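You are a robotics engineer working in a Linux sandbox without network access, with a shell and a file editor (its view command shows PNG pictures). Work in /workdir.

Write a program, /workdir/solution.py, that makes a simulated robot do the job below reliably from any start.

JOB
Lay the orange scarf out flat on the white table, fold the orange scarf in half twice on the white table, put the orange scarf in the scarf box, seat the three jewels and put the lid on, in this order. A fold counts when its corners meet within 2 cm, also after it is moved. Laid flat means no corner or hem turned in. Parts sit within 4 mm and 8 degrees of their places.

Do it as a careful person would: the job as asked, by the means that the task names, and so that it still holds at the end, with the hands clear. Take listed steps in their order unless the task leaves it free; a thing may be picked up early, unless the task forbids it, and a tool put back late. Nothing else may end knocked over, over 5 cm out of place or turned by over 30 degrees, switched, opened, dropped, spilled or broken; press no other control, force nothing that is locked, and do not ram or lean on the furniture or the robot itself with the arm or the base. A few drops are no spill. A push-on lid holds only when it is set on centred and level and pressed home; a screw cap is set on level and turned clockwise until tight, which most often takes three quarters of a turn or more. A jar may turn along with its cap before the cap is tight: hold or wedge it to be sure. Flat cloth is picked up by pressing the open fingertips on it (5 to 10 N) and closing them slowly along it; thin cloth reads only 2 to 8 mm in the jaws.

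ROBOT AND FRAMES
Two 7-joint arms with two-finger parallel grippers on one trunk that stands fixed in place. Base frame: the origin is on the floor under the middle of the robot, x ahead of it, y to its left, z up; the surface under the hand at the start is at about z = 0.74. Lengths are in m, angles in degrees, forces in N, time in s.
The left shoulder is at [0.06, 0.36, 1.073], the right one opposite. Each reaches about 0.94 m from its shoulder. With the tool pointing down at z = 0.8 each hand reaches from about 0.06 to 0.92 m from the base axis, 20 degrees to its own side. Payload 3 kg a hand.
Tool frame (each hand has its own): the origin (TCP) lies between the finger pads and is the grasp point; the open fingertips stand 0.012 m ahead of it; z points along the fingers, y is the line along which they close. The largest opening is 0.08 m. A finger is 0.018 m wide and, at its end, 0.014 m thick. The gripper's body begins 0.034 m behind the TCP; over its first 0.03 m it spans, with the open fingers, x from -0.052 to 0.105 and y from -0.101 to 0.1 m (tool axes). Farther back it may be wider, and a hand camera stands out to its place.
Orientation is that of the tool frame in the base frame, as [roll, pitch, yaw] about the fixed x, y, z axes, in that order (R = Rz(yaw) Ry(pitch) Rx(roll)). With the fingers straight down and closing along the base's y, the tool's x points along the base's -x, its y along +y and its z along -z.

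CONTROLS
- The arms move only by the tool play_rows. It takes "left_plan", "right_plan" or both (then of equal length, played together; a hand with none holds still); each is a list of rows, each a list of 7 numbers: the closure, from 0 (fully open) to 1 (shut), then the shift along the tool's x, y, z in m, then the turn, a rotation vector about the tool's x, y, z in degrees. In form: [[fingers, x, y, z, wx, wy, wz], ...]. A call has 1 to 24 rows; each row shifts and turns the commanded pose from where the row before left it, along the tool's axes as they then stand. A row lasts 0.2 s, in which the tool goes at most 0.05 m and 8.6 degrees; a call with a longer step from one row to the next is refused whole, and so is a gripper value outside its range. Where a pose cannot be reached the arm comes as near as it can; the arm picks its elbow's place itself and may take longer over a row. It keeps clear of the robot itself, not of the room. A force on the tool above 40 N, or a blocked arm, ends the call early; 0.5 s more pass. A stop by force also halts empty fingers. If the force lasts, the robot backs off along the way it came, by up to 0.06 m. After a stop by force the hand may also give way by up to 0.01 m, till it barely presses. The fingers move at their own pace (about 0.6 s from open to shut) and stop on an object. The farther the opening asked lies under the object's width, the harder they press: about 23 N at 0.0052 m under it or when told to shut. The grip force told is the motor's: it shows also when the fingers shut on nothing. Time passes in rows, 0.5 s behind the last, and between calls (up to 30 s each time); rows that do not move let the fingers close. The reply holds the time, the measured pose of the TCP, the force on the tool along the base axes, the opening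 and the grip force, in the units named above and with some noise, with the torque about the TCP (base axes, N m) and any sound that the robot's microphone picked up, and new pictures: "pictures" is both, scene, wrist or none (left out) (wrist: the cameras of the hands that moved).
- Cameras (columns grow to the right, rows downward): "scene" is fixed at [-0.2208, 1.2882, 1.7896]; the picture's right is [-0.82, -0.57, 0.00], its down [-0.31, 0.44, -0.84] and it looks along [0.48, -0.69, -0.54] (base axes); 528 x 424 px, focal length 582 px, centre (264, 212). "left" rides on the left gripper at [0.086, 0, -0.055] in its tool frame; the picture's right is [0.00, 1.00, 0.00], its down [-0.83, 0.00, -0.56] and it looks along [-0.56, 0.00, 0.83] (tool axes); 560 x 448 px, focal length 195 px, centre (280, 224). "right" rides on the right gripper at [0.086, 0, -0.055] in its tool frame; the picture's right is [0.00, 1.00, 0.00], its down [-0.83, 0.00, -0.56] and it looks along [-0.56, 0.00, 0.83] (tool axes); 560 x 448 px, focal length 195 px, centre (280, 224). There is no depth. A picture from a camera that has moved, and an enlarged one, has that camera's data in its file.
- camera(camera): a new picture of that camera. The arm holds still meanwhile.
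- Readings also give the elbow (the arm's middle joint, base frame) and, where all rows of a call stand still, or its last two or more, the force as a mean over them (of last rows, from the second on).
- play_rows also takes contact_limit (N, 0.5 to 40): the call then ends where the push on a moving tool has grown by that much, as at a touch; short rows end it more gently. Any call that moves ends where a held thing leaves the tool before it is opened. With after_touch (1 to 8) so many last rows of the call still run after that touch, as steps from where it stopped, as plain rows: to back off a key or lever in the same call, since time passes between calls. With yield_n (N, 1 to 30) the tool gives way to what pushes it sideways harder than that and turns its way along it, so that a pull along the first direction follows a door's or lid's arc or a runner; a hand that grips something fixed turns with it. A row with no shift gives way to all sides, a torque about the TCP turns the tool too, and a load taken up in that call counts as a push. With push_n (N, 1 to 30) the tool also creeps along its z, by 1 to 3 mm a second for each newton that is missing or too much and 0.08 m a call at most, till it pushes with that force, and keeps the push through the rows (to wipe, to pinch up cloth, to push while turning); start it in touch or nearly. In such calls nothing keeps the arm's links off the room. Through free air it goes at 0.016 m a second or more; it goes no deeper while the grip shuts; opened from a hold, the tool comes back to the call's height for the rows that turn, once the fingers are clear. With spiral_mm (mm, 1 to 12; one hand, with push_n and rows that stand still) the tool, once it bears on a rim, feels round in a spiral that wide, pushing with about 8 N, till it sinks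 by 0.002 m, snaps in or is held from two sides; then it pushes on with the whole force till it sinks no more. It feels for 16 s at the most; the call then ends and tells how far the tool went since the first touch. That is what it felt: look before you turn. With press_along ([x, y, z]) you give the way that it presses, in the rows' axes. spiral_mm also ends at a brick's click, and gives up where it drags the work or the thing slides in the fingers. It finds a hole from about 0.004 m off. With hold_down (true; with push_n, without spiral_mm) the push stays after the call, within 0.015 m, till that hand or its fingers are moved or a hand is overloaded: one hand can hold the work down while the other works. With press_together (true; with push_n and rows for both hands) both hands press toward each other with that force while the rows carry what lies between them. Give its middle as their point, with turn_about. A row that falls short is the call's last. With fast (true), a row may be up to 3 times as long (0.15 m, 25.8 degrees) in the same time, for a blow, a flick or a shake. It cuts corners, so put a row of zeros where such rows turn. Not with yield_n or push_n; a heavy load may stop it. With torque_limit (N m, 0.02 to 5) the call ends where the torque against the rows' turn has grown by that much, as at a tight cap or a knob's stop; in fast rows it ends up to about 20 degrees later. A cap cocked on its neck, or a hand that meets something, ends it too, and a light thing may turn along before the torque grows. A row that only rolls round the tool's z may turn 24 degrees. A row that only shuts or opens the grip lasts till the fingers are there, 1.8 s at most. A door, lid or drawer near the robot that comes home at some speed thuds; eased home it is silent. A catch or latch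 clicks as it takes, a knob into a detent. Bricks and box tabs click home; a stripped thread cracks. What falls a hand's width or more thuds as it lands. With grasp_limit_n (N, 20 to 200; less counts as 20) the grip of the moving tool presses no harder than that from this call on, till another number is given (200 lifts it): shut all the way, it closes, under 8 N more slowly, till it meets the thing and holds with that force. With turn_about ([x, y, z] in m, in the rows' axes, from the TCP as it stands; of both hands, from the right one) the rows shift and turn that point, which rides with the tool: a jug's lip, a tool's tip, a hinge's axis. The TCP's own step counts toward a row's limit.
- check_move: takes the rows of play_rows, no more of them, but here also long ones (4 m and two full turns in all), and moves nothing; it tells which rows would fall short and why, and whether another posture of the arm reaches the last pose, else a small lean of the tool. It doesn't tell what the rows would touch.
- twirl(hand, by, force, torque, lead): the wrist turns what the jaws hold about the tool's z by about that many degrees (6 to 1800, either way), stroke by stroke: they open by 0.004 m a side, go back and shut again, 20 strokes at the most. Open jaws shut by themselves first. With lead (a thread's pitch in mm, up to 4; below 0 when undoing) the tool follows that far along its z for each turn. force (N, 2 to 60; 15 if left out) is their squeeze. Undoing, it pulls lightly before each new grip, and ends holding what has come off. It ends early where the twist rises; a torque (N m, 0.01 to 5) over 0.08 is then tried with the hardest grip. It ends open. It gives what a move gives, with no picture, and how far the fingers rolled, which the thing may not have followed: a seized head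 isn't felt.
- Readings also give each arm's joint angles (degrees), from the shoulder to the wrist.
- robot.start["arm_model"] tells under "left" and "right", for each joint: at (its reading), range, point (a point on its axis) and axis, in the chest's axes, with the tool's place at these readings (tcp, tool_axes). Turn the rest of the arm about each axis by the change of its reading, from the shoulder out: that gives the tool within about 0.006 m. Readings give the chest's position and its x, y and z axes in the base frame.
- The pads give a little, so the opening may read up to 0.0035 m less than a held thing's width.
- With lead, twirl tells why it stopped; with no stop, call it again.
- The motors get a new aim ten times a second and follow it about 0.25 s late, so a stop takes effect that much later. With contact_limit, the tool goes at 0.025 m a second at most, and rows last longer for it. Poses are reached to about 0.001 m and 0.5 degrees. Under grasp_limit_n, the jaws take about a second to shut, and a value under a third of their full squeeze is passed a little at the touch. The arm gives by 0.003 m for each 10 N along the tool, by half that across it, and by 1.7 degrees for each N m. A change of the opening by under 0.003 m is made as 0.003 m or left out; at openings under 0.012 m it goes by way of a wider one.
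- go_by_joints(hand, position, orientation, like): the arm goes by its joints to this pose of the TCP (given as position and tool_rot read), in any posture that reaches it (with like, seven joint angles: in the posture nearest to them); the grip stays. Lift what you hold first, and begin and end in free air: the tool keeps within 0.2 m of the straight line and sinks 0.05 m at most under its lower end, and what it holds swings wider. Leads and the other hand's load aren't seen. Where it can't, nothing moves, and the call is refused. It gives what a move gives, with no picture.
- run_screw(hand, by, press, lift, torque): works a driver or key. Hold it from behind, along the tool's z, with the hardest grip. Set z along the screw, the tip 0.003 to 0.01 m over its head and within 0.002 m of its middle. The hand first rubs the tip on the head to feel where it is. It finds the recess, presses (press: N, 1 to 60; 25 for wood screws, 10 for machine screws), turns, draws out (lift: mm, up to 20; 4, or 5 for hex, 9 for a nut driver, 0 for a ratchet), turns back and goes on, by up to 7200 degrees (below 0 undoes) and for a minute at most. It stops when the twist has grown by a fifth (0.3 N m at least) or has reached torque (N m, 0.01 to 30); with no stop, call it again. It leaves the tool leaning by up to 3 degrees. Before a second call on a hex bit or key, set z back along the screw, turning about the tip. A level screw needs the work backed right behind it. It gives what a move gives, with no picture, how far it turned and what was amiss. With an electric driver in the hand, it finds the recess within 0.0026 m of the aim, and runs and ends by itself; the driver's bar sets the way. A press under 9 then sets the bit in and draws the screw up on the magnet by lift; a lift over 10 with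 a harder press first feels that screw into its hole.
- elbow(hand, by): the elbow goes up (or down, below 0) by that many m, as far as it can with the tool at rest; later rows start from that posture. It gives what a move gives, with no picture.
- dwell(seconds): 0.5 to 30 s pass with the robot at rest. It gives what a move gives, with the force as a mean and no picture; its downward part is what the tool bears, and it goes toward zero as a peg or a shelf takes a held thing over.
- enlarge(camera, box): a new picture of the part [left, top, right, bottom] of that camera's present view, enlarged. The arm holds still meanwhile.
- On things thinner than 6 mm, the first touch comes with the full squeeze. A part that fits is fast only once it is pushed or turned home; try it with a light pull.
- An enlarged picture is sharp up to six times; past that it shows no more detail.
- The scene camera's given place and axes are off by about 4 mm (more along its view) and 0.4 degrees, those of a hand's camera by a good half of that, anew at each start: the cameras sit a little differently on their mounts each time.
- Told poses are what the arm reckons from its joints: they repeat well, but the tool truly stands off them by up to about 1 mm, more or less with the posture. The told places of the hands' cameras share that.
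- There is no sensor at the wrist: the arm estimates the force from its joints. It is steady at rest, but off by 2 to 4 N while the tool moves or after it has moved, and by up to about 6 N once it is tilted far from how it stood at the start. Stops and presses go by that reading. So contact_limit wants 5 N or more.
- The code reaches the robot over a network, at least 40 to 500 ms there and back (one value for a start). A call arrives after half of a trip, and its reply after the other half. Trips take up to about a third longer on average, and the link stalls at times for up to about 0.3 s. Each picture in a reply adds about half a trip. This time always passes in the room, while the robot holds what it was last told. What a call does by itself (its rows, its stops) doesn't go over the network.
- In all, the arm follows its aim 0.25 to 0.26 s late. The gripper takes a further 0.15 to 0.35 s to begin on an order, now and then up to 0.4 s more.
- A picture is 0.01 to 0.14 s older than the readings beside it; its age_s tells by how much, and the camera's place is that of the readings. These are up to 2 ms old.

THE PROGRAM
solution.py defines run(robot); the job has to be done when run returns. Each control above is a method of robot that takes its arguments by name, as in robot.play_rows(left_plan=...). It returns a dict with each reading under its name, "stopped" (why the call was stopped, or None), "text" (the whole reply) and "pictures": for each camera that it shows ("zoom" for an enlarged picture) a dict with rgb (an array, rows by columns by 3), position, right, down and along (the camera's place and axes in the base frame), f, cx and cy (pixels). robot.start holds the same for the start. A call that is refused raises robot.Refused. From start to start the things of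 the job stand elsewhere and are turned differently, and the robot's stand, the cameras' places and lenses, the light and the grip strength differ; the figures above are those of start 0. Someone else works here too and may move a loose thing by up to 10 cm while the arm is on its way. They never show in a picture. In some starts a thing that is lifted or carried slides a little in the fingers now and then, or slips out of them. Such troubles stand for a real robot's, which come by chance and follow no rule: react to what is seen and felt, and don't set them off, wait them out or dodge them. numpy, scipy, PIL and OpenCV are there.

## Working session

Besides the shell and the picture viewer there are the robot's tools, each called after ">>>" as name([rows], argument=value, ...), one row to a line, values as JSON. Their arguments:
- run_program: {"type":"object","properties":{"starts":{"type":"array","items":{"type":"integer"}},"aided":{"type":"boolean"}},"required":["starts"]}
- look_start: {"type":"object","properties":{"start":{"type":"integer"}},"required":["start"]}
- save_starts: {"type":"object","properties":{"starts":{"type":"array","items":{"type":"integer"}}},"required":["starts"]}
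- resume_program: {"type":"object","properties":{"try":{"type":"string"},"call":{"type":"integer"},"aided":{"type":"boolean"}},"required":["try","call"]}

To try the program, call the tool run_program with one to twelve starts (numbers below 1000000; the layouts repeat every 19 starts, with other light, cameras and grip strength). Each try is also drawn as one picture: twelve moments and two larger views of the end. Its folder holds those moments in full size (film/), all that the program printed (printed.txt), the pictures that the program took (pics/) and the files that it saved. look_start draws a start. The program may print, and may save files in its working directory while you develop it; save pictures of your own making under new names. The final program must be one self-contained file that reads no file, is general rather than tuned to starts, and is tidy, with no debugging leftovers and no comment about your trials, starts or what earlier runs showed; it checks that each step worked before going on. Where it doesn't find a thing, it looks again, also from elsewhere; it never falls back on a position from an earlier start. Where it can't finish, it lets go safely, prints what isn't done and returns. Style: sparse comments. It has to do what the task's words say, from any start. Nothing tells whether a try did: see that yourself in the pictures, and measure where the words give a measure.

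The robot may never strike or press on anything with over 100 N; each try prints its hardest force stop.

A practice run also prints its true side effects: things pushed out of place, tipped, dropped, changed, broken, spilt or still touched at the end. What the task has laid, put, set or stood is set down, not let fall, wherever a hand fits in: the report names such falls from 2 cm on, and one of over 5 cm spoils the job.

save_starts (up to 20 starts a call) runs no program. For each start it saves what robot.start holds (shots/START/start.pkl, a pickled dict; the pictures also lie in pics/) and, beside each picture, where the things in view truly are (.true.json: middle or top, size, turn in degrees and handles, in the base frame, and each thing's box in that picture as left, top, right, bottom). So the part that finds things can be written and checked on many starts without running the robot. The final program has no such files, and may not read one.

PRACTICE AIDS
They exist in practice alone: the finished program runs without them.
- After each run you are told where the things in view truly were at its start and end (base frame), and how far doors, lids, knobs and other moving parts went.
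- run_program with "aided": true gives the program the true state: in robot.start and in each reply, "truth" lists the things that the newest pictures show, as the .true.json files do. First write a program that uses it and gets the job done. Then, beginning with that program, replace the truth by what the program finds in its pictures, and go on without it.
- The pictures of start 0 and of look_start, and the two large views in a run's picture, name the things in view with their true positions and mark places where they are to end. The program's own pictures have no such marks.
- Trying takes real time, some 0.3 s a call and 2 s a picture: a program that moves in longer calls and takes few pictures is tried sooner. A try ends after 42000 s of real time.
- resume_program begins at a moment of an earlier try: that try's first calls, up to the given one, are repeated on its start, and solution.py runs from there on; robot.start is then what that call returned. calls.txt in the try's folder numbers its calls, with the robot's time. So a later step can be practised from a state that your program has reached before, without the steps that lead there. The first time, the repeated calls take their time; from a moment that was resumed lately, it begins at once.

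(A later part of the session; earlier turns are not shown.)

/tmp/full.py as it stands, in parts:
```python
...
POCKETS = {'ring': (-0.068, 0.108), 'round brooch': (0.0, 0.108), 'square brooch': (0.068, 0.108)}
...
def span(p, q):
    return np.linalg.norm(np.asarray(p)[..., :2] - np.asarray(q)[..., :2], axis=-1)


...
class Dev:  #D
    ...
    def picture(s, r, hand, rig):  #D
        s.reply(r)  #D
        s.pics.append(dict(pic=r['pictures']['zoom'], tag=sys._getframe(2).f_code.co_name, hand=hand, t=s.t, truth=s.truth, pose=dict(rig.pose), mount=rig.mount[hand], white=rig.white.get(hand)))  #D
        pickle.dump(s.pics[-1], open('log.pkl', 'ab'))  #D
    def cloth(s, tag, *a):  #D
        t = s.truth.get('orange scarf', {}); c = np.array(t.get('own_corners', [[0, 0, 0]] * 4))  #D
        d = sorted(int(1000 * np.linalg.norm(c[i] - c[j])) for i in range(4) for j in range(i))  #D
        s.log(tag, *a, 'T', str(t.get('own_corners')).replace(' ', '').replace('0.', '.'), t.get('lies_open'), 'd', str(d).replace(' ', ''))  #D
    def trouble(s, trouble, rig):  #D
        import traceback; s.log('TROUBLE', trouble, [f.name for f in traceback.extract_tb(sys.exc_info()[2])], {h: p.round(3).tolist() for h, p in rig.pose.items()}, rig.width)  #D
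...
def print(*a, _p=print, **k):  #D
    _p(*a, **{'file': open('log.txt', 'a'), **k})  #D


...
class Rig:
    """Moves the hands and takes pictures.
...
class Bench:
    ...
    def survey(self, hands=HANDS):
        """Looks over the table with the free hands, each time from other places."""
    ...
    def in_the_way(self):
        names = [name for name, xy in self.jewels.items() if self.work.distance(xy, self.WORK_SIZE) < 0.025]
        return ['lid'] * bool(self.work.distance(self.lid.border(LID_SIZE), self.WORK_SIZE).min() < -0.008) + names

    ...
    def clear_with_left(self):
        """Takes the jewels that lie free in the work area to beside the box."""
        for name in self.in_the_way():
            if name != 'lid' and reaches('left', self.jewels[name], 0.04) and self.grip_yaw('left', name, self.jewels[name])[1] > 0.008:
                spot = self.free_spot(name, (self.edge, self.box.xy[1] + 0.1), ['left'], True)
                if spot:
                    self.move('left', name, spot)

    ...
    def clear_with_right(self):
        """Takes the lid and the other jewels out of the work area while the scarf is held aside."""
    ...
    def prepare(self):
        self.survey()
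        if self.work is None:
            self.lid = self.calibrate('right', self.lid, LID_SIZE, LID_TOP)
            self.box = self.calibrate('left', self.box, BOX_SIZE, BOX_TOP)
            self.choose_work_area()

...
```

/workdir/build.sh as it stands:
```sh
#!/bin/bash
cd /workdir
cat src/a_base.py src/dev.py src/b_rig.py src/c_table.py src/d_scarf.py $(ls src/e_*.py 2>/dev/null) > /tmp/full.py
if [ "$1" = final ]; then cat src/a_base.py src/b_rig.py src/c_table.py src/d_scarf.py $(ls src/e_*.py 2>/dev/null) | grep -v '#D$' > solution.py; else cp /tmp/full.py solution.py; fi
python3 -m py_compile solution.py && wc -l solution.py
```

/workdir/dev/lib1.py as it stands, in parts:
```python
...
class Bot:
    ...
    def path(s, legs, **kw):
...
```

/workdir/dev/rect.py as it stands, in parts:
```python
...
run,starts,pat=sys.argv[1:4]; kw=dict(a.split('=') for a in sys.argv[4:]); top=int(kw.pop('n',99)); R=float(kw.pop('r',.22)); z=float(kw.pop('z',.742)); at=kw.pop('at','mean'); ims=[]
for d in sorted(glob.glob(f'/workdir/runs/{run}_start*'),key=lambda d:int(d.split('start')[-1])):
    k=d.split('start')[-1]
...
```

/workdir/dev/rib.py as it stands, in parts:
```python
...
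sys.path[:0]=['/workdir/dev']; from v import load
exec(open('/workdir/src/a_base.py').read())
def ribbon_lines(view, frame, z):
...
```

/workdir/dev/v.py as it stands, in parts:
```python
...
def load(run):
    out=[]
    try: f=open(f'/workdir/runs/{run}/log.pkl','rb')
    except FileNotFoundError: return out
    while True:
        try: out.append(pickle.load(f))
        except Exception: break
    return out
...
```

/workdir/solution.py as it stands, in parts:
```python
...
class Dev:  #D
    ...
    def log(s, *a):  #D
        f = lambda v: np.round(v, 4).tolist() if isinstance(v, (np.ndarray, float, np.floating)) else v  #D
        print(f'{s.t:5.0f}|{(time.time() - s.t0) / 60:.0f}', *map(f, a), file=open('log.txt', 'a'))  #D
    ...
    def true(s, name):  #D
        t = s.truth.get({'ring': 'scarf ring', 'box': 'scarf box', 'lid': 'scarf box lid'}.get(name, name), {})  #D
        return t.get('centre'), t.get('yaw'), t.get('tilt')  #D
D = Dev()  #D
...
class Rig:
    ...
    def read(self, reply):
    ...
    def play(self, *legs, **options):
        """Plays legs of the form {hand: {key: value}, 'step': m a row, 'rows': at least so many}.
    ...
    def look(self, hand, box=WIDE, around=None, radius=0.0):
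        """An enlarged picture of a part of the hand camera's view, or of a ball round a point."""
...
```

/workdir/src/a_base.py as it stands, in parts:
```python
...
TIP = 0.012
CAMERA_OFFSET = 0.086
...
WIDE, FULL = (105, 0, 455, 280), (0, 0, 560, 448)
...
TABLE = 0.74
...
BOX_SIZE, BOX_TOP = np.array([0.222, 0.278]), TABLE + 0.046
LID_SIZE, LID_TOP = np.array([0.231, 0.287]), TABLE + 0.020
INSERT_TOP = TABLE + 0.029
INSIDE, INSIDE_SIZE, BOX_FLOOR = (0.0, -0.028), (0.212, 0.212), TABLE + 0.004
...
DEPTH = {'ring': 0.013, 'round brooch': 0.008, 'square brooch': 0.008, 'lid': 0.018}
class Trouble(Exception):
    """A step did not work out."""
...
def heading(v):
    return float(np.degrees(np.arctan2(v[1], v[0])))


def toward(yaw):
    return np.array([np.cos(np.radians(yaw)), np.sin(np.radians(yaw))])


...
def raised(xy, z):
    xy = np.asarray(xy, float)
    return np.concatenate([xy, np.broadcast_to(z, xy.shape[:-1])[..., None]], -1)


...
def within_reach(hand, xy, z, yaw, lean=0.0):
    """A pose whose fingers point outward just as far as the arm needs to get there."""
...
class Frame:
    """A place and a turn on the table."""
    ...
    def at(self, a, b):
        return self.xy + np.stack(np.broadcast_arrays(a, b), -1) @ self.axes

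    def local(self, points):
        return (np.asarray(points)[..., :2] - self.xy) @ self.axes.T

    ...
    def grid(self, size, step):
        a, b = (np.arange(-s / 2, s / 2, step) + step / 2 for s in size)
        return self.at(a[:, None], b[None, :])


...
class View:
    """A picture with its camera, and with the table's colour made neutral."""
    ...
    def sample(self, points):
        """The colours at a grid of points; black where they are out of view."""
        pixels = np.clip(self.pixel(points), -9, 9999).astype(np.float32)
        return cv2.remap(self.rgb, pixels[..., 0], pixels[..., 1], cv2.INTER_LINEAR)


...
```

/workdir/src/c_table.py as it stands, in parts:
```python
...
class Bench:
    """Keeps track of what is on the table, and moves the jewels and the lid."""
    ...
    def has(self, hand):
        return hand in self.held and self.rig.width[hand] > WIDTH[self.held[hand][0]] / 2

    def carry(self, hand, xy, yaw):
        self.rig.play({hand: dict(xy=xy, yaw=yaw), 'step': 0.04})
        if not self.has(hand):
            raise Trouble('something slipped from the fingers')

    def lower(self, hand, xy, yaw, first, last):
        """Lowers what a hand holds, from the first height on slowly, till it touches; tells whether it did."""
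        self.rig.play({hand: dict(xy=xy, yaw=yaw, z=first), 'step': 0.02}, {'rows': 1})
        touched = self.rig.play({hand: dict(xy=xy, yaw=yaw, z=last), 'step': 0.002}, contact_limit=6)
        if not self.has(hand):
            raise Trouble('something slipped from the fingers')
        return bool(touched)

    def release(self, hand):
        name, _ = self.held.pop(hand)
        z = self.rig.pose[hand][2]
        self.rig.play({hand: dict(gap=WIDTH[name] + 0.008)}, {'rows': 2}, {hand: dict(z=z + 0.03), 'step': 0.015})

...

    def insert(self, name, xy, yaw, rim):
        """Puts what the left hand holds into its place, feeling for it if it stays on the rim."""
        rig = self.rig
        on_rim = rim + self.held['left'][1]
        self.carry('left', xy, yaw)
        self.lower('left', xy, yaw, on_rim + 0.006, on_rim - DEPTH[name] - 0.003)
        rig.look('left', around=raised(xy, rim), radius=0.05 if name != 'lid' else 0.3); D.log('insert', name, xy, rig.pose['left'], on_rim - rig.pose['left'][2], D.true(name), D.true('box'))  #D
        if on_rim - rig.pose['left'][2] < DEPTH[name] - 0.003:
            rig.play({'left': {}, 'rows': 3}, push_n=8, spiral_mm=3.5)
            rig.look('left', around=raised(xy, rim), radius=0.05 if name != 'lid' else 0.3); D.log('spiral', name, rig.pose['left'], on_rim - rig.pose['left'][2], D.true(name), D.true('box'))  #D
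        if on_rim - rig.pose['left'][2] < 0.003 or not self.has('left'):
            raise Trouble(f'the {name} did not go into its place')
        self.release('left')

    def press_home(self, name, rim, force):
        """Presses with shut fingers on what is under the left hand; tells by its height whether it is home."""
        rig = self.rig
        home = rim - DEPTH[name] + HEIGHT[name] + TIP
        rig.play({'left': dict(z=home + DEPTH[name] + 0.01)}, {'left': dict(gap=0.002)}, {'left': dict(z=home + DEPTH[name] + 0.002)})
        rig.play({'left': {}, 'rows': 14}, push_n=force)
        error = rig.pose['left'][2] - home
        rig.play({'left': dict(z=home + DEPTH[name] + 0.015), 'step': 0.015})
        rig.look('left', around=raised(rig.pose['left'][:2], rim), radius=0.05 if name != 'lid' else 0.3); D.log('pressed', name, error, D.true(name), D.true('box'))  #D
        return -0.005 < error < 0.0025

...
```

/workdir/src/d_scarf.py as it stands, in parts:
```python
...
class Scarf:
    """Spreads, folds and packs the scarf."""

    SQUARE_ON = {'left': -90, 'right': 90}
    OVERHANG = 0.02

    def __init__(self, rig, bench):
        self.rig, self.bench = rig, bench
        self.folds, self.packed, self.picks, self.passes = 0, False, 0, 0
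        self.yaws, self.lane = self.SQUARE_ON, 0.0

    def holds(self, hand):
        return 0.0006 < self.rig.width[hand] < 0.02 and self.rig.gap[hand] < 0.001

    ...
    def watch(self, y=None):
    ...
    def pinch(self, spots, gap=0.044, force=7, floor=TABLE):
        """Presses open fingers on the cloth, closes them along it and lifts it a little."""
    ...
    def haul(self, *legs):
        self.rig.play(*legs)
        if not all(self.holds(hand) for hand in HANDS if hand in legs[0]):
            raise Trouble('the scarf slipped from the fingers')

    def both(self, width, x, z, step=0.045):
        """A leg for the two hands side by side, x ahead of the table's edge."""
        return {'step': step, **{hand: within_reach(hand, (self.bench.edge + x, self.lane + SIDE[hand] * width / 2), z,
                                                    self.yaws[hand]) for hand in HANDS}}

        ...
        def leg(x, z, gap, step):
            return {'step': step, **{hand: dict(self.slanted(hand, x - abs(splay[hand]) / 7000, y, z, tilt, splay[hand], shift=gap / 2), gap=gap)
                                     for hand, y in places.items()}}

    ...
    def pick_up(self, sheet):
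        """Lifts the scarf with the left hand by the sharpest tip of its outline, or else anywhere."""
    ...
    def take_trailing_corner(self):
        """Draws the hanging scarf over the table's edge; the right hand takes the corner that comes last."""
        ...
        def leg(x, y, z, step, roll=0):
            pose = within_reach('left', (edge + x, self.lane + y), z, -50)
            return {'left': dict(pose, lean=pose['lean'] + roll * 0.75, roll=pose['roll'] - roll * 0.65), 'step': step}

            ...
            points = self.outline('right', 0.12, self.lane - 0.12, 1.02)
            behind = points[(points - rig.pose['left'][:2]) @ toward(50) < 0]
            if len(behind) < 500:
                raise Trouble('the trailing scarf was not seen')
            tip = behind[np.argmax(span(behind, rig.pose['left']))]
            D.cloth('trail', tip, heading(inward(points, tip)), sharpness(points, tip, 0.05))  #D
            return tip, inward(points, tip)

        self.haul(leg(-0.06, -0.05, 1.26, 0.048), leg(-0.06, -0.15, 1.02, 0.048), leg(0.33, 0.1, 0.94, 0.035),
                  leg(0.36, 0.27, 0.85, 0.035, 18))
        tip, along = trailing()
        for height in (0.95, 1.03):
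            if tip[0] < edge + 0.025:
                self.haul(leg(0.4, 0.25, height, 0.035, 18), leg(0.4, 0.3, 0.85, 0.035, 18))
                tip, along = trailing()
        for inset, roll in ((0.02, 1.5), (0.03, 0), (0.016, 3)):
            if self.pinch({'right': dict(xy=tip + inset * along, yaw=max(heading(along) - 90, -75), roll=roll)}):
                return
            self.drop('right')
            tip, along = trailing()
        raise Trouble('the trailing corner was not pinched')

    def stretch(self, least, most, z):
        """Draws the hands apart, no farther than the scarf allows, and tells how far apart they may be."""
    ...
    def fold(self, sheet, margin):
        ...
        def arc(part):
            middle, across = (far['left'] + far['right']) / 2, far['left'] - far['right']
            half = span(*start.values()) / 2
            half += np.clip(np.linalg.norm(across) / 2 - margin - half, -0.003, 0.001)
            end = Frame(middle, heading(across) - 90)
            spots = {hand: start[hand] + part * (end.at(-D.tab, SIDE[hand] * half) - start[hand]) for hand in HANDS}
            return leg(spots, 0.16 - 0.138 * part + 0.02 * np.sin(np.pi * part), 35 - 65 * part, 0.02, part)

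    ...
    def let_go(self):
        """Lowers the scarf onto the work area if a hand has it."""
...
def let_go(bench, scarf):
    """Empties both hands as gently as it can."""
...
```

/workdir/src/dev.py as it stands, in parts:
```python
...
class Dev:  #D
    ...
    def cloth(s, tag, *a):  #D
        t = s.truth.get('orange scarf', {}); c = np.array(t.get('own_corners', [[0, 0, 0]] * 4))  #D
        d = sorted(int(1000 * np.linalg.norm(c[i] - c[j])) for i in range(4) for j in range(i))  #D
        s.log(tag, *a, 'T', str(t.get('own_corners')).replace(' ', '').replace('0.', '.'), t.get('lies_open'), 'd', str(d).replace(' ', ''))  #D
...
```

```bash
cd /workdir; python3 - <<'E'
import re
p='src/c_table.py'; s=open(p).read()
old=s[s.index("    def insert(self, name, xy, yaw, rim):"):s.index("    def press_home(")]
new='''    def lid_in_hand(self):
        """How far the lid has slid along the left hand's fingers and how far it has turned, by the ribbons on its top."""
        pose, view = self.rig.pose['left'], self.rig.look('left', FULL)
        across, near = np.arange(-0.025, 0.025, 0.0002), np.arange(-0.09, -0.04, 0.004)
        lines = []
        for turn, places in ((0, near), (90, np.r_[near, -near])):
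            points = Frame(pose, pose[3] + turn).at(places[:, None], across)
            green = view.sample(raised(points, pose[2] - self.held['left'][1] + LID_TOP - TABLE))[..., 1]
            dark, bright = np.percentile(green, (20, 80), axis=1, keepdims=True)
            ribbon = np.clip(2.5 * (green - dark) / (bright - dark + 1) - 0.75, 0, 1) + 1e-6
            lines.append([*theilslopes(ribbon @ across / ribbon.sum(1), places)[:2], np.median(ribbon.sum(1)) * 0.0002])
        slopes, offsets, widths = np.transpose(lines)
        D.log('ribbon', np.degrees(slopes), offsets, widths, D.true('lid'), pose)  #D
        if np.ptp(slopes) > 0.03 or np.abs(widths - RIBBON).max() > 0.003:
            raise Trouble('the lid hangs askew in the fingers')
        shift = (CAMERA_OFFSET - offsets[1]) * RIBBON / widths.mean() - CAMERA_OFFSET
        return shift - np.clip(shift, -0.001, 0.001), np.degrees(slopes.mean())

    def insert(self, name, xy, yaw, rim):
        """Puts what the left hand holds into its place; it feels for the pocket if a jewel stays on the rim."""
        rig = self.rig
        on_rim = rim + self.held['left'][1]
        self.carry('left', xy, yaw)
        if name == 'lid':
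            shift, turn = self.lid_in_hand()
            xy, yaw = xy - shift * toward(yaw), yaw - turn
        self.lower('left', xy, yaw, on_rim + 0.007, on_rim - DEPTH[name] - 0.003)
        rig.look('left', around=raised(xy, rim), radius=0.05 if name != 'lid' else 0.3); D.log('insert', name, xy, rig.pose['left'], on_rim - rig.pose['left'][2], D.true(name), D.true('box'))  #D
        if name != 'lid' and on_rim - rig.pose['left'][2] < DEPTH[name] - 0.003:
            rig.play({'left': {}, 'rows': 3}, push_n=8, spiral_mm=3.5)
            rig.look('left', around=raised(xy, rim), radius=0.05 if name != 'lid' else 0.3); D.log('spiral', name, rig.pose['left'], on_rim - rig.pose['left'][2], D.true(name), D.true('box'))  #D
        if on_rim - rig.pose['left'][2] < (0.011 if name == 'lid' else 0.003) or not self.has('left'):
            raise Trouble(f'the {name} did not go into its place')
        self.release('left')

'''
s=s.replace(old,new); open(p,'w').write(s)
p='src/a_base.py'; s=open(p).read()
s=s.replace("LID_SIZE, LID_TOP = np.array([0.231, 0.287]), TABLE + 0.020\n","LID_SIZE, LID_TOP, RIBBON = np.array([0.231, 0.287]), TABLE + 0.020, 0.0225\n"); open(p,'w').write(s)
p='src/d_scarf.py'; s=open(p).read()
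s=s.replace("end.at(-D.tab,","end.at(-self.TAB,").replace("    OVERHANG = 0.02\n","    OVERHANG, TAB = 0.02, 0.024\n")
s=s.replace("leg(-0.06, -0.15, 1.02, 0.048)","leg(-0.06, max(-0.15, -0.2 - self.lane), 1.02, 0.048)")
s=s.replace("""            if self.pinch({'right': dict(xy=tip + inset * along, yaw=max(heading(along) - 90, -75), roll=roll)}):
""","""            spot = within_reach('right', tip + inset * along, TABLE + TIP, max(heading(along) - 90, -75))
            if self.pinch({'right': dict(spot, roll=spot['roll'] + roll)}):
""")
open(p,'w').write(s)
E
cat > dev/rib2.py <<'E'
import sys,re
sys.path[:0]=['/workdir/dev']; from v import load
exec(open('/workdir/solution.py').read())
D.log=lambda *a:None
for k in (70,71,72,76,78,79):
    P=load(f'034_start{k}')
    t=[float(l.split('|')[0]) for l in open(f'runs/034_start{k}/log.txt') if 'insert lid' in l][0]
    p=P[max(j for j,q in enumerate(P) if q['t']<=t+.6)]
    class R: pose=p['pose']; look=lambda s,*a:View(p['pic'],p['white'],p['mount'])
    b=Bench(R()); b.held['left']=('lid',LID_TOP-TABLE+TIP+.005); sys.stdout.write(f'{k} {b.lid_in_hand()}\n')
E
./build.sh; python3 dev/rib2.py
```

```text
1456 solution.py
70 (np.float64(0.0), np.float64(-0.28591295663755334))
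71 (np.float64(0.0), np.float64(-0.07469208213812208))
72 (np.float64(0.0), np.float64(0.247627104343842))
76 (np.float64(0.0), np.float64(-0.05893077835348401))
78 (np.float64(0.0), np.float64(2.1007427714295757))
79 (np.float64(0.0), np.float64(-1.3737095299429274))
```

```bash
cd /workdir; cat > exp/e_lay.py <<'E'


def scene(rig, tag, *a):
    r = rig.robot.enlarge(camera='scene', box=[190, 150, 380, 302]); D.picture(r, 'left', rig); D.cloth(tag, *a)


def run(robot):
    try:
        rig = Rig(robot); bench = Bench(rig); s = Scarf(rig, bench); D.cap = 55
        bench.prepare(); bench.in_the_way = lambda: []; bench.clear_with_left(); s.lane = bench.work.xy[1]
        del bench.in_the_way
        bench.clear_with_left()
        for _ in range(3):
            try:
                sheet = s.watch(bench.cloth[:, 1].mean())
                s.pick_up(sheet)
                if len(bench.jewels) < len(POCKETS) or bench.in_the_way():
                    s.haul({'left': dict(xy=(0.56, 0.45), z=1.36)})
                    bench.clear_with_right()
                s.take_trailing_corner()
                break
            except Trouble as t:
                D.trouble(t, rig); let_go(bench, s); bench.survey()
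        s.yaws = {'left': 0, 'right': 0}
        width = s.stretch(min(0.42, 1.1 * span(rig.pose['left'], rig.pose['right'])), 0.46, 1.1)
        V = [(0, 1.15, 0), (0, 0.85, 0), (0, 0.6, 0), (0.06, 0.85, 0), (0.06, 0.6, 0), (0.14, 0.85, 0), (0.14, 0.6, 0), (0, 0.85, 1), (0, 0.4, 0)]
        V = V[D.start % 3 * 3:] + V[:D.start % 3 * 3]
        for slack, slope, twist in V:
            w = width - slack
            s.yaws = {'left': 30 * twist, 'right': 30 * twist}
            s.haul(s.both(width, 0.2, 1.05), s.both(w, 0.06 + 0.34 * slope, 1.12), {'rows': 4})
            scene(rig, 'hang', slack, slope, twist, rig.pose['left'][:3], rig.pose['right'][:3])
            s.haul(s.both(w, 0.06, 0.78, 0.03), {'rows': 1})
            scene(rig, 'laid', slack, slope, twist, rig.pose['left'][:3], rig.pose['right'][:3])
    except SystemExit: pass
    except Trouble as t: D.trouble(t, rig)
    except Exception: import traceback; D.log('CRASH', traceback.format_exc())
E
sed -i 's/bench.prepare(); bench.in_the_way = lambda: \[\]; bench.clear_with_left(); s.lane/bench.prepare(); s.lane/; /del bench.in_the_way/d' exp/e_lay.py; cp exp/e_lay.py src/; ./build.sh
```

```text
1492 solution.py
```

>>> run_program(starts=[81,82,83,84,85,86,87,88,89,90,91,92], aided=true)

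```text
start 81: the program ran to its end; ended at 63 s after 33 calls; force stops 0; side effects: none; picture: runs/039_start81/film.png
truly, at the start (base frame, m): orange scarf middle [0.629, -0.106, 0.763], its own corners [[0.613, 0.015, 0.741], [0.693, -0.059, 0.746], [0.597, -0.141, 0.752], [0.646, -0.048, 0.783]], 21% lying open; white table top [0.685, -0.01, 0.74], turned 0.0 degrees; scarf box inside top [0.725, 0.383, 0.744], turned -68.0 degrees; scarf box middle [0.736, 0.357, 0.763], turned -158.0 degrees; scarf box lid middle [0.683, -0.386, 0.761], turned -25.0 degrees; scarf ring middle [0.479, -0.114, 0.752], turned 82.0 degrees; round brooch middle [0.454, -0.557, 0.749], turned -5.0 degrees; square brooch middle [0.468, -0.266, 0.749], turned 56.0 degrees
truly, at the end (base frame, m): orange scarf middle [0.629, -0.106, 0.763], its own corners [[0.613, 0.015, 0.741], [0.693, -0.059, 0.746], [0.597, -0.141, 0.752], [0.646, -0.048, 0.783]], 21% lying open; white table top [0.685, -0.01, 0.74], turned 0.0 degrees; scarf box inside top [0.725, 0.383, 0.744], turned -68.0 degrees; scarf box middle [0.736, 0.357, 0.763], turned -158.0 degrees; scarf box lid middle [0.683, -0.386, 0.761], turned -25.0 degrees; scarf ring middle [0.461, 0.098, 0.753], turned 118.0 degrees; round brooch middle [0.454, -0.557, 0.749], turned -5.0 degrees; square brooch middle [0.468, -0.266, 0.749], turned 56.0 degrees

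start 82: the program ran to its end; ended at 69 s after 37 calls; force stops 0; side effects: none; picture: runs/039_start82/film.png
truly, at the start (base frame, m): orange scarf middle [0.591, 0.027, 0.761], its own corners [[0.593, 0.132, 0.742], [0.668, 0.067, 0.741], [0.482, -0.017, 0.741], [0.601, 0.079, 0.789]], 21% lying open; white table top [0.635, 0.04, 0.74], turned 0.0 degrees; scarf box inside top [0.626, 0.367, 0.744], turned 91.0 degrees; scarf box middle [0.626, 0.395, 0.763], turned 1.0 degrees; scarf box lid middle [0.66, -0.38, 0.761], turned -145.0 degrees; scarf ring middle [0.507, 0.072, 0.752], turned -174.0 degrees; round brooch middle [0.579, -0.145, 0.749], turned 126.0 degrees; square brooch middle [0.471, -0.164, 0.749], turned -178.0 degrees
truly, at the end (base frame, m): orange scarf middle [0.591, 0.027, 0.761], its own corners [[0.593, 0.132, 0.742], [0.668, 0.067, 0.741], [0.482, -0.017, 0.741], [0.601, 0.079, 0.789]], 21% lying open; white table top [0.635, 0.04, 0.74], turned 0.0 degrees; scarf box inside top [0.626, 0.367, 0.744], turned 91.0 degrees; scarf box middle [0.626, 0.395, 0.763], turned 1.0 degrees; scarf box lid middle [0.66, -0.38, 0.761], turned -145.0 degrees; scarf ring middle [0.449, 0.547, 0.752], turned -174.0 degrees; round brooch middle [0.578, -0.145, 0.749], turned 130.0 degrees; square brooch middle [0.471, -0.164, 0.749], turned -178.0 degrees

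start 83: the program ran to its end; ended at 56 s after 26 calls; force stops 0; side effects: none; picture: runs/039_start83/film.png
truly, at the start (base frame, m): orange scarf middle [0.616, 0.0, 0.763], its own corners [[0.624, 0.125, 0.741], [0.702, 0.049, 0.741], [0.566, -0.035, 0.75], [0.618, 0.042, 0.793]], 20% lying open; white table top [0.685, 0.04, 0.74], turned 0.0 degrees; scarf box inside top [0.66, 0.328, 0.744], turned 23.0 degrees; scarf box middle [0.686, 0.339, 0.763], turned -67.0 degrees; scarf box lid middle [0.763, -0.255, 0.761], turned 80.0 degrees; scarf ring middle [0.782, 0.023, 0.752], turned -125.0 degrees; round brooch middle [0.515, -0.177, 0.749], turned -75.0 degrees; square brooch middle [0.475, -0.343, 0.749], turned -76.0 degrees
truly, at the end (base frame, m): orange scarf middle [0.616, 0.0, 0.763], its own corners [[0.624, 0.125, 0.741], [0.702, 0.049, 0.741], [0.566, -0.035, 0.75], [0.618, 0.042, 0.793]], 20% lying open; white table top [0.685, 0.04, 0.74], turned 0.0 degrees; scarf box inside top [0.66, 0.328, 0.744], turned 23.0 degrees; scarf box middle [0.686, 0.339, 0.763], turned -67.0 degrees; scarf box lid middle [0.763, -0.255, 0.761], turned 80.0 degrees; scarf ring middle [0.785, -0.072, 0.752], turned -123.0 degrees; round brooch middle [0.515, -0.177, 0.749], turned -75.0 degrees; square brooch middle [0.475, -0.343, 0.749], turned -76.0 degrees; leaflet middle [1.057, 0.04, 0.923], turned -90.0 degrees

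start 84: the program ran to its end; ended at 51 s after 26 calls; force stops 0; side effects: none; picture: runs/039_start84/film.png
truly, at the start (base frame, m): orange scarf middle [0.64, 0.104, 0.762], its own corners [[0.628, 0.217, 0.741], [0.707, 0.137, 0.741], [0.609, 0.08, 0.776], [0.607, 0.17, 0.79]], 21% lying open; white table top [0.685, 0.14, 0.74], turned 0.0 degrees; scarf box inside top [0.708, 0.476, 0.744], turned -74.0 degrees; scarf box middle [0.716, 0.449, 0.763], turned -164.0 degrees; scarf box lid middle [0.675, -0.205, 0.761], turned -90.0 degrees; scarf ring middle [0.482, -0.028, 0.752], turned -168.0 degrees; round brooch middle [0.582, -0.357, 0.749], turned -178.0 degrees; square brooch middle [0.463, -0.232, 0.749], turned -35.0 degrees
truly, at the end (base frame, m): orange scarf middle [0.64, 0.104, 0.762], its own corners [[0.628, 0.217, 0.741], [0.707, 0.137, 0.741], [0.609, 0.08, 0.776], [0.607, 0.17, 0.79]], 21% lying open; white table top [0.685, 0.14, 0.74], turned 0.0 degrees; scarf box inside top [0.708, 0.476, 0.744], turned -74.0 degrees; scarf box middle [0.716, 0.449, 0.763], turned -164.0 degrees; scarf box lid middle [0.675, -0.205, 0.761], turned -90.0 degrees; scarf ring middle [0.501, 0.057, 0.752], turned -171.0 degrees; round brooch middle [0.582, -0.357, 0.749], turned -178.0 degrees; square brooch middle [0.463, -0.232, 0.749], turned -35.0 degrees

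start 85: the program ran to its end; ended at 55 s after 27 calls; force stops 0; side effects: none; picture: runs/039_start85/film.png
truly, at the start (base frame, m): orange scarf middle [0.586, 0.075, 0.762], its own corners [[0.602, 0.199, 0.741], [0.679, 0.111, 0.741], [0.544, 0.047, 0.765], [0.608, 0.141, 0.78]], 19% lying open; scarf box inside top [0.599, 0.387, 0.744], turned 5.0 degrees; scarf box middle [0.626, 0.389, 0.763], turned -85.0 degrees; scarf box lid middle [0.661, -0.293, 0.761], turned 94.0 degrees; scarf ring middle [0.509, 0.12, 0.752], turned -118.0 degrees; round brooch middle [0.478, -0.457, 0.749], turned -90.0 degrees; square brooch middle [0.647, 0.023, 0.749], turned 83.0 degrees
truly, at the end (base frame, m): orange scarf middle [0.586, 0.075, 0.762], its own corners [[0.602, 0.199, 0.741], [0.679, 0.111, 0.741], [0.544, 0.047, 0.765], [0.608, 0.141, 0.78]], 19% lying open; scarf box inside top [0.599, 0.387, 0.744], turned 5.0 degrees; scarf box middle [0.626, 0.389, 0.763], turned -85.0 degrees; scarf box lid middle [0.661, -0.293, 0.761], turned 94.0 degrees; scarf ring middle [0.504, 0.092, 0.753], turned 165.0 degrees; round brooch middle [0.478, -0.457, 0.749], turned -90.0 degrees; square brooch middle [0.647, 0.023, 0.749], turned 83.0 degrees

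start 86: the program ran to its end; ended at 192 s after 87 calls; force stops 0; side effects: gift scarf is still touched; picture: runs/039_start86/film.png
truly, at the start (base frame, m): orange scarf middle [0.601, -0.034, 0.759], its own corners [[0.602, 0.106, 0.741], [0.679, 0.024, 0.741], [0.535, -0.069, 0.743], [0.608, 0.03, 0.794]], 21% lying open; white table top [0.635, 0.04, 0.74], turned 0.0 degrees; scarf box inside top [0.737, 0.391, 0.744], turned 117.0 degrees; scarf box middle [0.725, 0.416, 0.763], turned 27.0 degrees; scarf box lid middle [0.684, -0.374, 0.761], turned -30.0 degrees; scarf ring middle [0.432, -0.225, 0.752], turned 99.0 degrees; round brooch middle [0.475, -0.143, 0.749], turned 83.0 degrees; square brooch middle [0.445, -0.373, 0.749], turned -102.0 degrees; leaflet middle [1.007, 0.04, 0.923], turned -90.0 degrees
truly, at the end (base frame, m): orange scarf middle [0.525, 0.045, 0.751], its own corners [[0.405, 0.186, 0.768], [0.658, 0.056, 0.744], [0.431, -0.133, 0.773], [0.651, 0.049, 0.742]], 31% lying open; white table top [0.635, 0.04, 0.74], turned 0.0 degrees; scarf box inside top [0.737, 0.391, 0.744], turned 117.0 degrees; scarf box middle [0.725, 0.416, 0.763], turned 27.0 degrees; scarf box lid middle [0.684, -0.374, 0.761], turned -30.0 degrees; scarf ring middle [0.432, -0.225, 0.752], turned 99.0 degrees; round brooch middle [0.447, 0.52, 0.749], turned 83.0 degrees

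start 87: the program ran to its end; ended at 21 s after 15 calls; force stops 0; side effects: none; picture: runs/039_start87/film.png
truly, at the start (base frame, m): orange scarf middle [0.616, 0.0, 0.763], its own corners [[0.624, 0.125, 0.741], [0.702, 0.049, 0.741], [0.566, -0.035, 0.75], [0.618, 0.042, 0.793]], 20% lying open; white table top [0.685, 0.04, 0.74], turned 0.0 degrees; scarf box inside top [0.755, 0.299, 0.744], turned 159.0 degrees; scarf box middle [0.729, 0.309, 0.763], turned 69.0 degrees; scarf box lid middle [0.637, -0.392, 0.761], turned 172.0 degrees; scarf ring middle [0.507, -0.147, 0.752], turned -154.0 degrees; round brooch middle [0.461, -0.45, 0.749], turned -79.0 degrees; square brooch middle [0.46, -0.202, 0.749], turned 79.0 degrees
truly, at the end (base frame, m): orange scarf middle [0.616, 0.0, 0.763], its own corners [[0.624, 0.125, 0.741], [0.702, 0.049, 0.741], [0.566, -0.035, 0.75], [0.618, 0.042, 0.793]], 20% lying open; white table top [0.685, 0.04, 0.74], turned 0.0 degrees; scarf box inside top [0.755, 0.299, 0.744], turned 159.0 degrees; scarf box middle [0.729, 0.309, 0.763], turned 69.0 degrees; scarf box lid middle [0.637, -0.392, 0.761], turned 172.0 degrees; scarf ring middle [0.507, -0.147, 0.752], turned -154.0 degrees; round brooch middle [0.461, -0.45, 0.749], turned -79.0 degrees; square brooch middle [0.46, -0.202, 0.749], turned 79.0 degrees

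start 88: the program ran to its end; ended at 245 s after 123 calls; force stops 0; side effects: gift scarf is still touched; picture: runs/039_start88/film.png
truly, at the start (base frame, m): orange scarf middle [0.566, -0.1, 0.763], its own corners [[0.574, 0.025, 0.741], [0.652, -0.051, 0.741], [0.516, -0.135, 0.75], [0.568, -0.058, 0.793]], 20% lying open; white table top [0.635, -0.06, 0.74], turned 0.0 degrees; scarf box inside top [0.659, 0.209, 0.744], turned 11.0 degrees; scarf box middle [0.686, 0.214, 0.763], turned -79.0 degrees; scarf box lid middle [0.688, -0.461, 0.761], turned -30.0 degrees; scarf ring middle [0.459, -0.026, 0.752], turned 102.0 degrees; round brooch middle [0.44, -0.128, 0.749], turned 3.0 degrees; square brooch middle [0.425, -0.219, 0.749], turned -38.0 degrees
truly, at the end (base frame, m): orange scarf middle [0.445, -0.111, 0.761], its own corners [[0.434, -0.341, 0.762], [0.548, -0.12, 0.747], [0.46, 0.052, 0.741], [0.516, -0.056, 0.743]], 25% lying open; white table top [0.635, -0.06, 0.74], turned 0.0 degrees; scarf box inside top [0.659, 0.209, 0.744], turned 11.0 degrees; scarf box middle [0.686, 0.214, 0.763], turned -79.0 degrees; scarf box lid middle [0.686, -0.496, 0.761], turned 91.0 degrees; scarf ring middle [0.446, -0.435, 0.752], turned 101.0 degrees; round brooch middle [0.446, 0.403, 0.749], turned 3.0 degrees

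start 89: the program ran to its end; ended at 234 s after 113 calls; force stops 0; side effects: gift scarf is still touched; picture: runs/039_start89/film.png
truly, at the start (base frame, m): orange scarf middle [0.664, -0.002, 0.761], its own corners [[0.662, 0.105, 0.741], [0.753, 0.035, 0.741], [0.572, -0.147, 0.741], [0.681, 0.059, 0.8]], 21% lying open; white table top [0.685, 0.04, 0.74], turned 0.0 degrees; scarf box inside top [0.714, 0.354, 0.744], turned 110.0 degrees; scarf box middle [0.704, 0.38, 0.763], turned 20.0 degrees; scarf box lid middle [0.723, -0.319, 0.761], turned -142.0 degrees; scarf ring middle [0.47, -0.285, 0.752], turned 46.0 degrees; round brooch middle [0.471, 0.092, 0.749], turned 144.0 degrees; square brooch middle [0.495, -0.361, 0.749], turned -63.0 degrees
truly, at the end (base frame, m): orange scarf middle [0.599, -0.003, 0.75], its own corners [[0.492, -0.171, 0.754], [0.731, 0.001, 0.741], [0.478, 0.153, 0.787], [0.752, -0.017, 0.743]], 35% lying open; white table top [0.685, 0.04, 0.74], turned 0.0 degrees; scarf box inside top [0.714, 0.354, 0.744], turned 110.0 degrees; scarf box middle [0.704, 0.38, 0.763], turned 20.0 degrees; scarf box lid middle [0.723, -0.368, 0.761], turned -90.0 degrees; scarf ring middle [0.47, -0.285, 0.752], turned 46.0 degrees; round brooch middle [0.499, 0.516, 0.749], turned 144.0 degrees; square brooch middle [0.495, -0.361, 0.749], turned -63.0 degrees

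start 90: the program ran to its end; ended at 213 s after 106 calls; force stops 0; side effects: gift scarf is still touched; picture: runs/039_start90/film.png
truly, at the start (base frame, m): orange scarf middle [0.616, 0.0, 0.763], its own corners [[0.624, 0.125, 0.741], [0.702, 0.049, 0.741], [0.566, -0.035, 0.75], [0.618, 0.042, 0.793]], 20% lying open; white table top [0.685, 0.04, 0.74], turned 0.0 degrees; scarf box inside top [0.653, 0.327, 0.744], turned 78.0 degrees; scarf box middle [0.658, 0.355, 0.763], turned -12.0 degrees; scarf box lid middle [0.684, -0.401, 0.761], turned 107.0 degrees; scarf ring middle [0.5, -0.076, 0.752], turned -1.0 degrees; round brooch middle [0.466, -0.394, 0.749], turned 135.0 degrees; square brooch middle [0.558, -0.163, 0.749], turned 65.0 degrees
truly, at the end (base frame, m): orange scarf middle [0.506, -0.008, 0.758], its own corners [[0.503, -0.224, 0.752], [0.592, -0.023, 0.749], [0.484, 0.197, 0.741], [0.569, 0.039, 0.741]], 24% lying open; white table top [0.685, 0.04, 0.74], turned 0.0 degrees; scarf box inside top [0.653, 0.327, 0.744], turned 78.0 degrees; scarf box middle [0.658, 0.355, 0.763], turned -12.0 degrees; scarf box lid middle [0.684, -0.401, 0.761], turned 107.0 degrees; scarf ring middle [0.497, 0.468, 0.752], turned -9.0 degrees; round brooch middle [0.466, -0.394, 0.749], turned 135.0 degrees; square brooch middle [0.498, 0.556, 0.749], turned -115.0 degrees

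start 91: the program ran to its end; ended at 259 s after 102 calls; force stops 0; side effects: gift scarf is still touched; picture: runs/039_start91/film.png
truly, at the start (base frame, m): orange scarf middle [0.566, 0.05, 0.763], its own corners [[0.574, 0.175, 0.741], [0.652, 0.099, 0.741], [0.516, 0.015, 0.75], [0.568, 0.092, 0.793]], 20% lying open; white table top [0.635, 0.09, 0.74], turned 0.0 degrees; scarf box inside top [0.652, 0.372, 0.744], turned -157.0 degrees; scarf box middle [0.626, 0.361, 0.763], turned 113.0 degrees; scarf box lid middle [0.661, -0.229, 0.761], turned 97.0 degrees; scarf ring middle [0.412, -0.158, 0.752], turned -131.0 degrees; round brooch middle [0.507, -0.418, 0.749], turned -106.0 degrees; square brooch middle [0.44, -0.063, 0.749], turned -128.0 degrees
truly, at the end (base frame, m): orange scarf middle [0.851, 0.219, 0.963], its own corners [[0.811, 0.23, 0.751], [0.861, 0.152, 0.832], [0.806, 0.225, 1.089], [0.897, 0.211, 0.946]], 8% lying open; white table top [0.635, 0.09, 0.74], turned 0.0 degrees; scarf box inside top [0.652, 0.372, 0.744], turned -157.0 degrees; scarf box middle [0.626, 0.361, 0.763], turned 113.0 degrees; scarf box lid middle [0.686, -0.363, 0.761], turned 97.0 degrees; scarf ring middle [0.447, 0.582, 0.752], turned -139.0 degrees; round brooch middle [0.507, -0.418, 0.749], turned -106.0 degrees; square brooch middle [0.446, 0.49, 0.749], turned 53.0 degrees; leaflet middle [1.007, 0.09, 0.923], turned -90.0 degrees

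start 92: the program ran to its end; ended at 70 s after 36 calls; force stops 0; side effects: none; picture: runs/039_start92/film.png
truly, at the start (base frame, m): orange scarf middle [0.634, -0.006, 0.761], its own corners [[0.633, 0.096, 0.741], [0.718, 0.047, 0.741], [0.602, -0.068, 0.767], [0.615, 0.049, 0.759]], 21% lying open; white table top [0.685, -0.01, 0.74], turned 0.0 degrees; scarf box inside top [0.65, 0.323, 0.744], turned -58.0 degrees; scarf box middle [0.665, 0.299, 0.763], turned -148.0 degrees; scarf box lid middle [0.755, -0.36, 0.761], turned -44.0 degrees; scarf ring middle [0.529, -0.051, 0.752], turned -2.0 degrees; round brooch middle [0.509, -0.43, 0.749], turned -14.0 degrees; square brooch middle [0.46, -0.169, 0.749], turned -103.0 degrees
truly, at the end (base frame, m): orange scarf middle [0.634, -0.006, 0.761], its own corners [[0.633, 0.096, 0.741], [0.718, 0.047, 0.741], [0.602, -0.068, 0.767], [0.615, 0.049, 0.759]], 21% lying open; scarf box inside top [0.65, 0.323, 0.744], turned -58.0 degrees; scarf box middle [0.665, 0.299, 0.763], turned -148.0 degrees; scarf box lid middle [0.755, -0.36, 0.761], turned -44.0 degrees; scarf ring middle [0.497, 0.443, 0.752], turned -2.0 degrees; round brooch middle [0.509, -0.43, 0.749], turned -14.0 degrees; square brooch middle [0.473, -0.078, 0.749], turned -105.0 degrees
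```

```bash
cd /workdir; python3 dev/s.py 039 all 'TROUBLE|CRASH|taut' 170; cat > dev/lay2.py <<'E'
import sys,re,glob,numpy as np
def T(l): return np.array(eval(re.search(r' T (\[\[.*\]\]) ',l).group(1)))
for d in sorted(glob.glob(f'/workdir/runs/{sys.argv[1]}_start*')):
    for l in open(d+'/log.txt'):
        m=re.search(r'(hang|laid) (\S+) (\S+) (\S+) (\[.*?\]) (\[.*?\]) T',l)
        if not m: continue
        c=T(l); L,R=np.array(eval(m[5])),np.array(eval(m[6])); k=np.linalg.norm(c-R,axis=1).argmin(); a,b=c[(k+1)%4],c[(k+3)%4]
        if a[0]<b[0]: a,b=b,a
        f=lambda v:(np.array(v)*1000).astype(int)
        if m[1]=='hang': h=f'gape {f(a-b)} drop {f(L[2]-a[2])}'
        else: print(d[-2:],m[2],m[3],m[4],h,'| out',f(a[0]-L[0]),'sep',f((a-b)[:2]),'z',f([a[2]-.741,b[2]-.741]))
E
python3 dev/lay2.py 039
```

```text
== 81
63|3 TROUBLE stopped in row 8 (L hand): the held thing L the tool [run,clear_with_L,move,set_down,carry,play] {L: [.489,.178,.827,-63.2,.1,-.2],R: [.359,-.598,1.049,-.2,.
== 82
69|3 TROUBLE stopped in row 5 (L hand): the held thing L the tool [run,clear_with_L,move,take_jewel,grip,play] {L: [.578,-.145,.822,-59.501,.2,-.3],R: [.358,-.599,1.05,-.
== 83
56|2 TROUBLE the ring was missed [run,clear_with_L,move,take_jewel,grip] {L: [.782,.023,.765,-39.838,5.802,1.592],R: [.36,-.6,1.048,-.1,.1,.0]} {L: .0,R: .08}
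== 84
51|2 TROUBLE the ring was missed [run,clear_with_L,move,take_jewel,grip] {L: [.483,-.029,.765,-57.599,.2,.3],R: [.36,-.6,1.05,.201,.3,.1]} {L: .0,R: .0799}
== 85
55|2 TROUBLE stopped in row 4 (L hand): the held thing L the tool [run,clear_with_L,move,take_jewel,grip,play] {L: [.508,.12,.826,-12.9,.0,.2],R: [.36,-.599,1.051,-.101,.
== 86
120|19 taut .4133 .46 .457 {L: .0024,R: .0019}
== 87
20|1 TROUBLE the box or the lid was not found [run,prepare,survey] {L: [.58,.003,1.2,.0,.0,.0],R: [.36,-.599,1.05,.0,.0,.2]} {L: .0799,R: .0799}
== 88
134|19 TROUBLE the ring was missed [clear_with_R,move,take_jewel,grip] {L: [.561,.45,1.362,36.801,-.3,-.1],R: [.459,-.028,.765,55.101,-.1,-.4]} {L: .0024,R: .0}
200|39 taut .3374 .46 .3964 {L: .0028,R: .0016}
== 89
162|31 taut .418 .46 .4586 {L: .0023,R: .0015}
== 90
146|24 taut .359 .46 .4029 {L: .002,R: .002}
== 91
200|34 taut .3185 .46 .4612 {L: .002,R: .0008}
== 92
70|3 TROUBLE the square brooch was missed [run,clear_with_L,move,take_jewel,grip] {L: [.461,-.169,.76,-103.199,.3,.2],R: [.359,-.6,1.049,.001,.3,.1]} {L: .0,R: .08}
86 0.14 0.6 0 gape [  9   0 -26] drop 254 | out 205 sep [28  0] z [3 1]
86 0 0.85 1 gape [ 58 -29 112] drop 71 | out 144 sep [29  0] z [3 9]
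86 0 0.4 0 gape [44 -4 98] drop 96 | out 98 sep [11  1] z [0 0]
86 0 1.15 0 gape [55 -2 99] drop 93 | out 189 sep [ 61 -22] z [4 8]
86 0 0.85 0 gape [50  1 91] drop 103 | out 165 sep [40 -8] z [4 4]
86 0 0.6 0 gape [43  1 90] drop 106 | out 127 sep [15 -3] z [3 1]
86 0.06 0.85 0 gape [23  3 65] drop 166 | out 209 sep [45 -2] z [ 4 22]
86 0.06 0.6 0 gape [23  5 58] drop 172 | out 166 sep [18 -3] z [ 4 13]
86 0.14 0.85 0 gape [18  1 24] drop 225 | out 226 sep [7 6] z [3 1]
88 0.06 0.85 0 gape [ 60 -80  -3] drop 205 | out 177 sep [  11 -100] z [30  2]
88 0.06 0.6 0 gape [ 45 -70  -9] drop 212 | out 170 sep [ 50 -67] z [8 3]
88 0.14 0.85 0 gape [ 19 -69 -25] drop 243 | out 228 sep [ 26 -72] z [0 2]
88 0.14 0.6 0 gape [ 15 -77 -32] drop 248 | out 197 sep [ 39 -76] z [0 2]
88 0 0.85 1 gape [ 38 -98  46] drop 130 | out 151 sep [ 22 -63] z [23  2]
89 0.14 0.6 0 gape [ 25 -14   0] drop 269 | out 221 sep [ 25 -16] z [1 0]
89 0 0.85 1 gape [33 -9  8] drop 205 | out 196 sep [ 33 -16] z [1 0]
89 0 0.4 0 gape [ 23 -19   3] drop 211 | out 114 sep [ 21 -19] z [2 0]
89 0 1.15 0 gape [ 18 -13  10] drop 200 | out 210 sep [ 14 -22] z [2 0]
89 0 0.85 0 gape [ 23 -17   7] drop 210 | out 196 sep [ 25 -18] z [2 0]
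89 0 0.6 0 gape [ 25 -17   6] drop 209 | out 152 sep [ 25 -17] z [2 0]
89 0.06 0.85 0 gape [ 14 -19   7] drop 244 | out 233 sep [ 17 -23] z [2 0]
89 0.06 0.6 0 gape [ 21 -20   8] drop 245 | out 186 sep [ 18 -22] z [2 0]
90 0 1.15 0 gape [ 21 -59 -79] drop 232 | out 228 sep [ 73 -61] z [3 3]
90 0 0.85 0 gape [ 11 -57 -79] drop 240 | out 198 sep [ 66 -56] z [3 6]
90 0 0.6 0 gape [  6 -59 -79] drop 241 | out 151 sep [ 52 -59] z [3 4]
90 0.06 0.85 0 gape [27 84 82] drop 189 | out 219 sep [ 32 -78] z [3 2]
90 0.06 0.6 0 gape [39 82 83] drop 188 | out 152 sep [  1 -84] z [3 2]
90 0.14 0.85 0 gape [78 87 90] drop 197 | out 219 sep [37 65] z [2 0]
90 0.14 0.6 0 gape [50 93 83] drop 197 | out 202 sep [44 76] z [2 3]
90 0 0.85 1 gape [ 13 -56 -69] drop 227 | out 178 sep [ 49 -54] z [8 3]
90 0 0.4 0 gape [ 8 60 75] drop 160 | out 111 sep [ 23 -62] z [8 0]
91 0.06 0.85 0 gape [ 51  67 104] drop 187 | out 233 sep [215 -26] z [6 7]
91 0.06 0.6 0 gape [ 45  52 107] drop 185 | out 183 sep [187 -31] z [4 4]
91 0.14 0.85 0 gape [ 49  50 107] drop 183 | out 235 sep [ 33 -96] z [ 0 40]
91 0.14 0.6 0 gape [ 40  63 103] drop 187 | out 192 sep [196 -23] z [0 0]
91 0 0.85 1 gape [ 12  65 109] drop 182 | out 293 sep [300 -30] z [2 0]
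91 0 0.4 0 gape [  30  -45 -345] drop 371 | out 174 sep [184 -84] z [5 3]
```

```bash
cd /workdir; rm src/e_lay.py; cat > dev/init.py <<'E'
import sys,re,glob
sys.path[:0]=['/workdir/dev']; from v import load,sheet
exec(open('/workdir/src/a_base.py').read())
ims=[];seen=set()
for run in ('034','032','026'):
  for d in sorted(glob.glob(f'/workdir/runs/{run}_start*')):
    k=int(d.split('start')[-1]); P=[p for p in load(d.split('/')[-1]) if p['tag']=='outline']
    if not P or k%19 in seen or 'orange scarf' not in P[0]['truth']: continue
    seen.add(k%19); p=P[0]; t=p['truth']['orange scarf']; v=View(p['pic'],p['white'],p['mount'])
    f=Frame(t['centre']); g=f.grid((.3,.3),.001); im=np.ascontiguousarray(v.sample(raised(g,.745))[::-1,::-1])
    for i,c in enumerate(t['own_corners']):
        a,b=(.15-f.local(c))*1000; cv2.circle(im,(int(b),int(a)),3,(0,0,255),1); cv2.putText(im,str(i),(int(b)+4,int(a)),0,.4,(0,0,255))
    ims.append((im,f'{k%19}'))
sheet(sorted(ims,key=lambda x:int(x[1])),cols=5,w=330)
E
python3 dev/init.py
```

```text
(no output)
```

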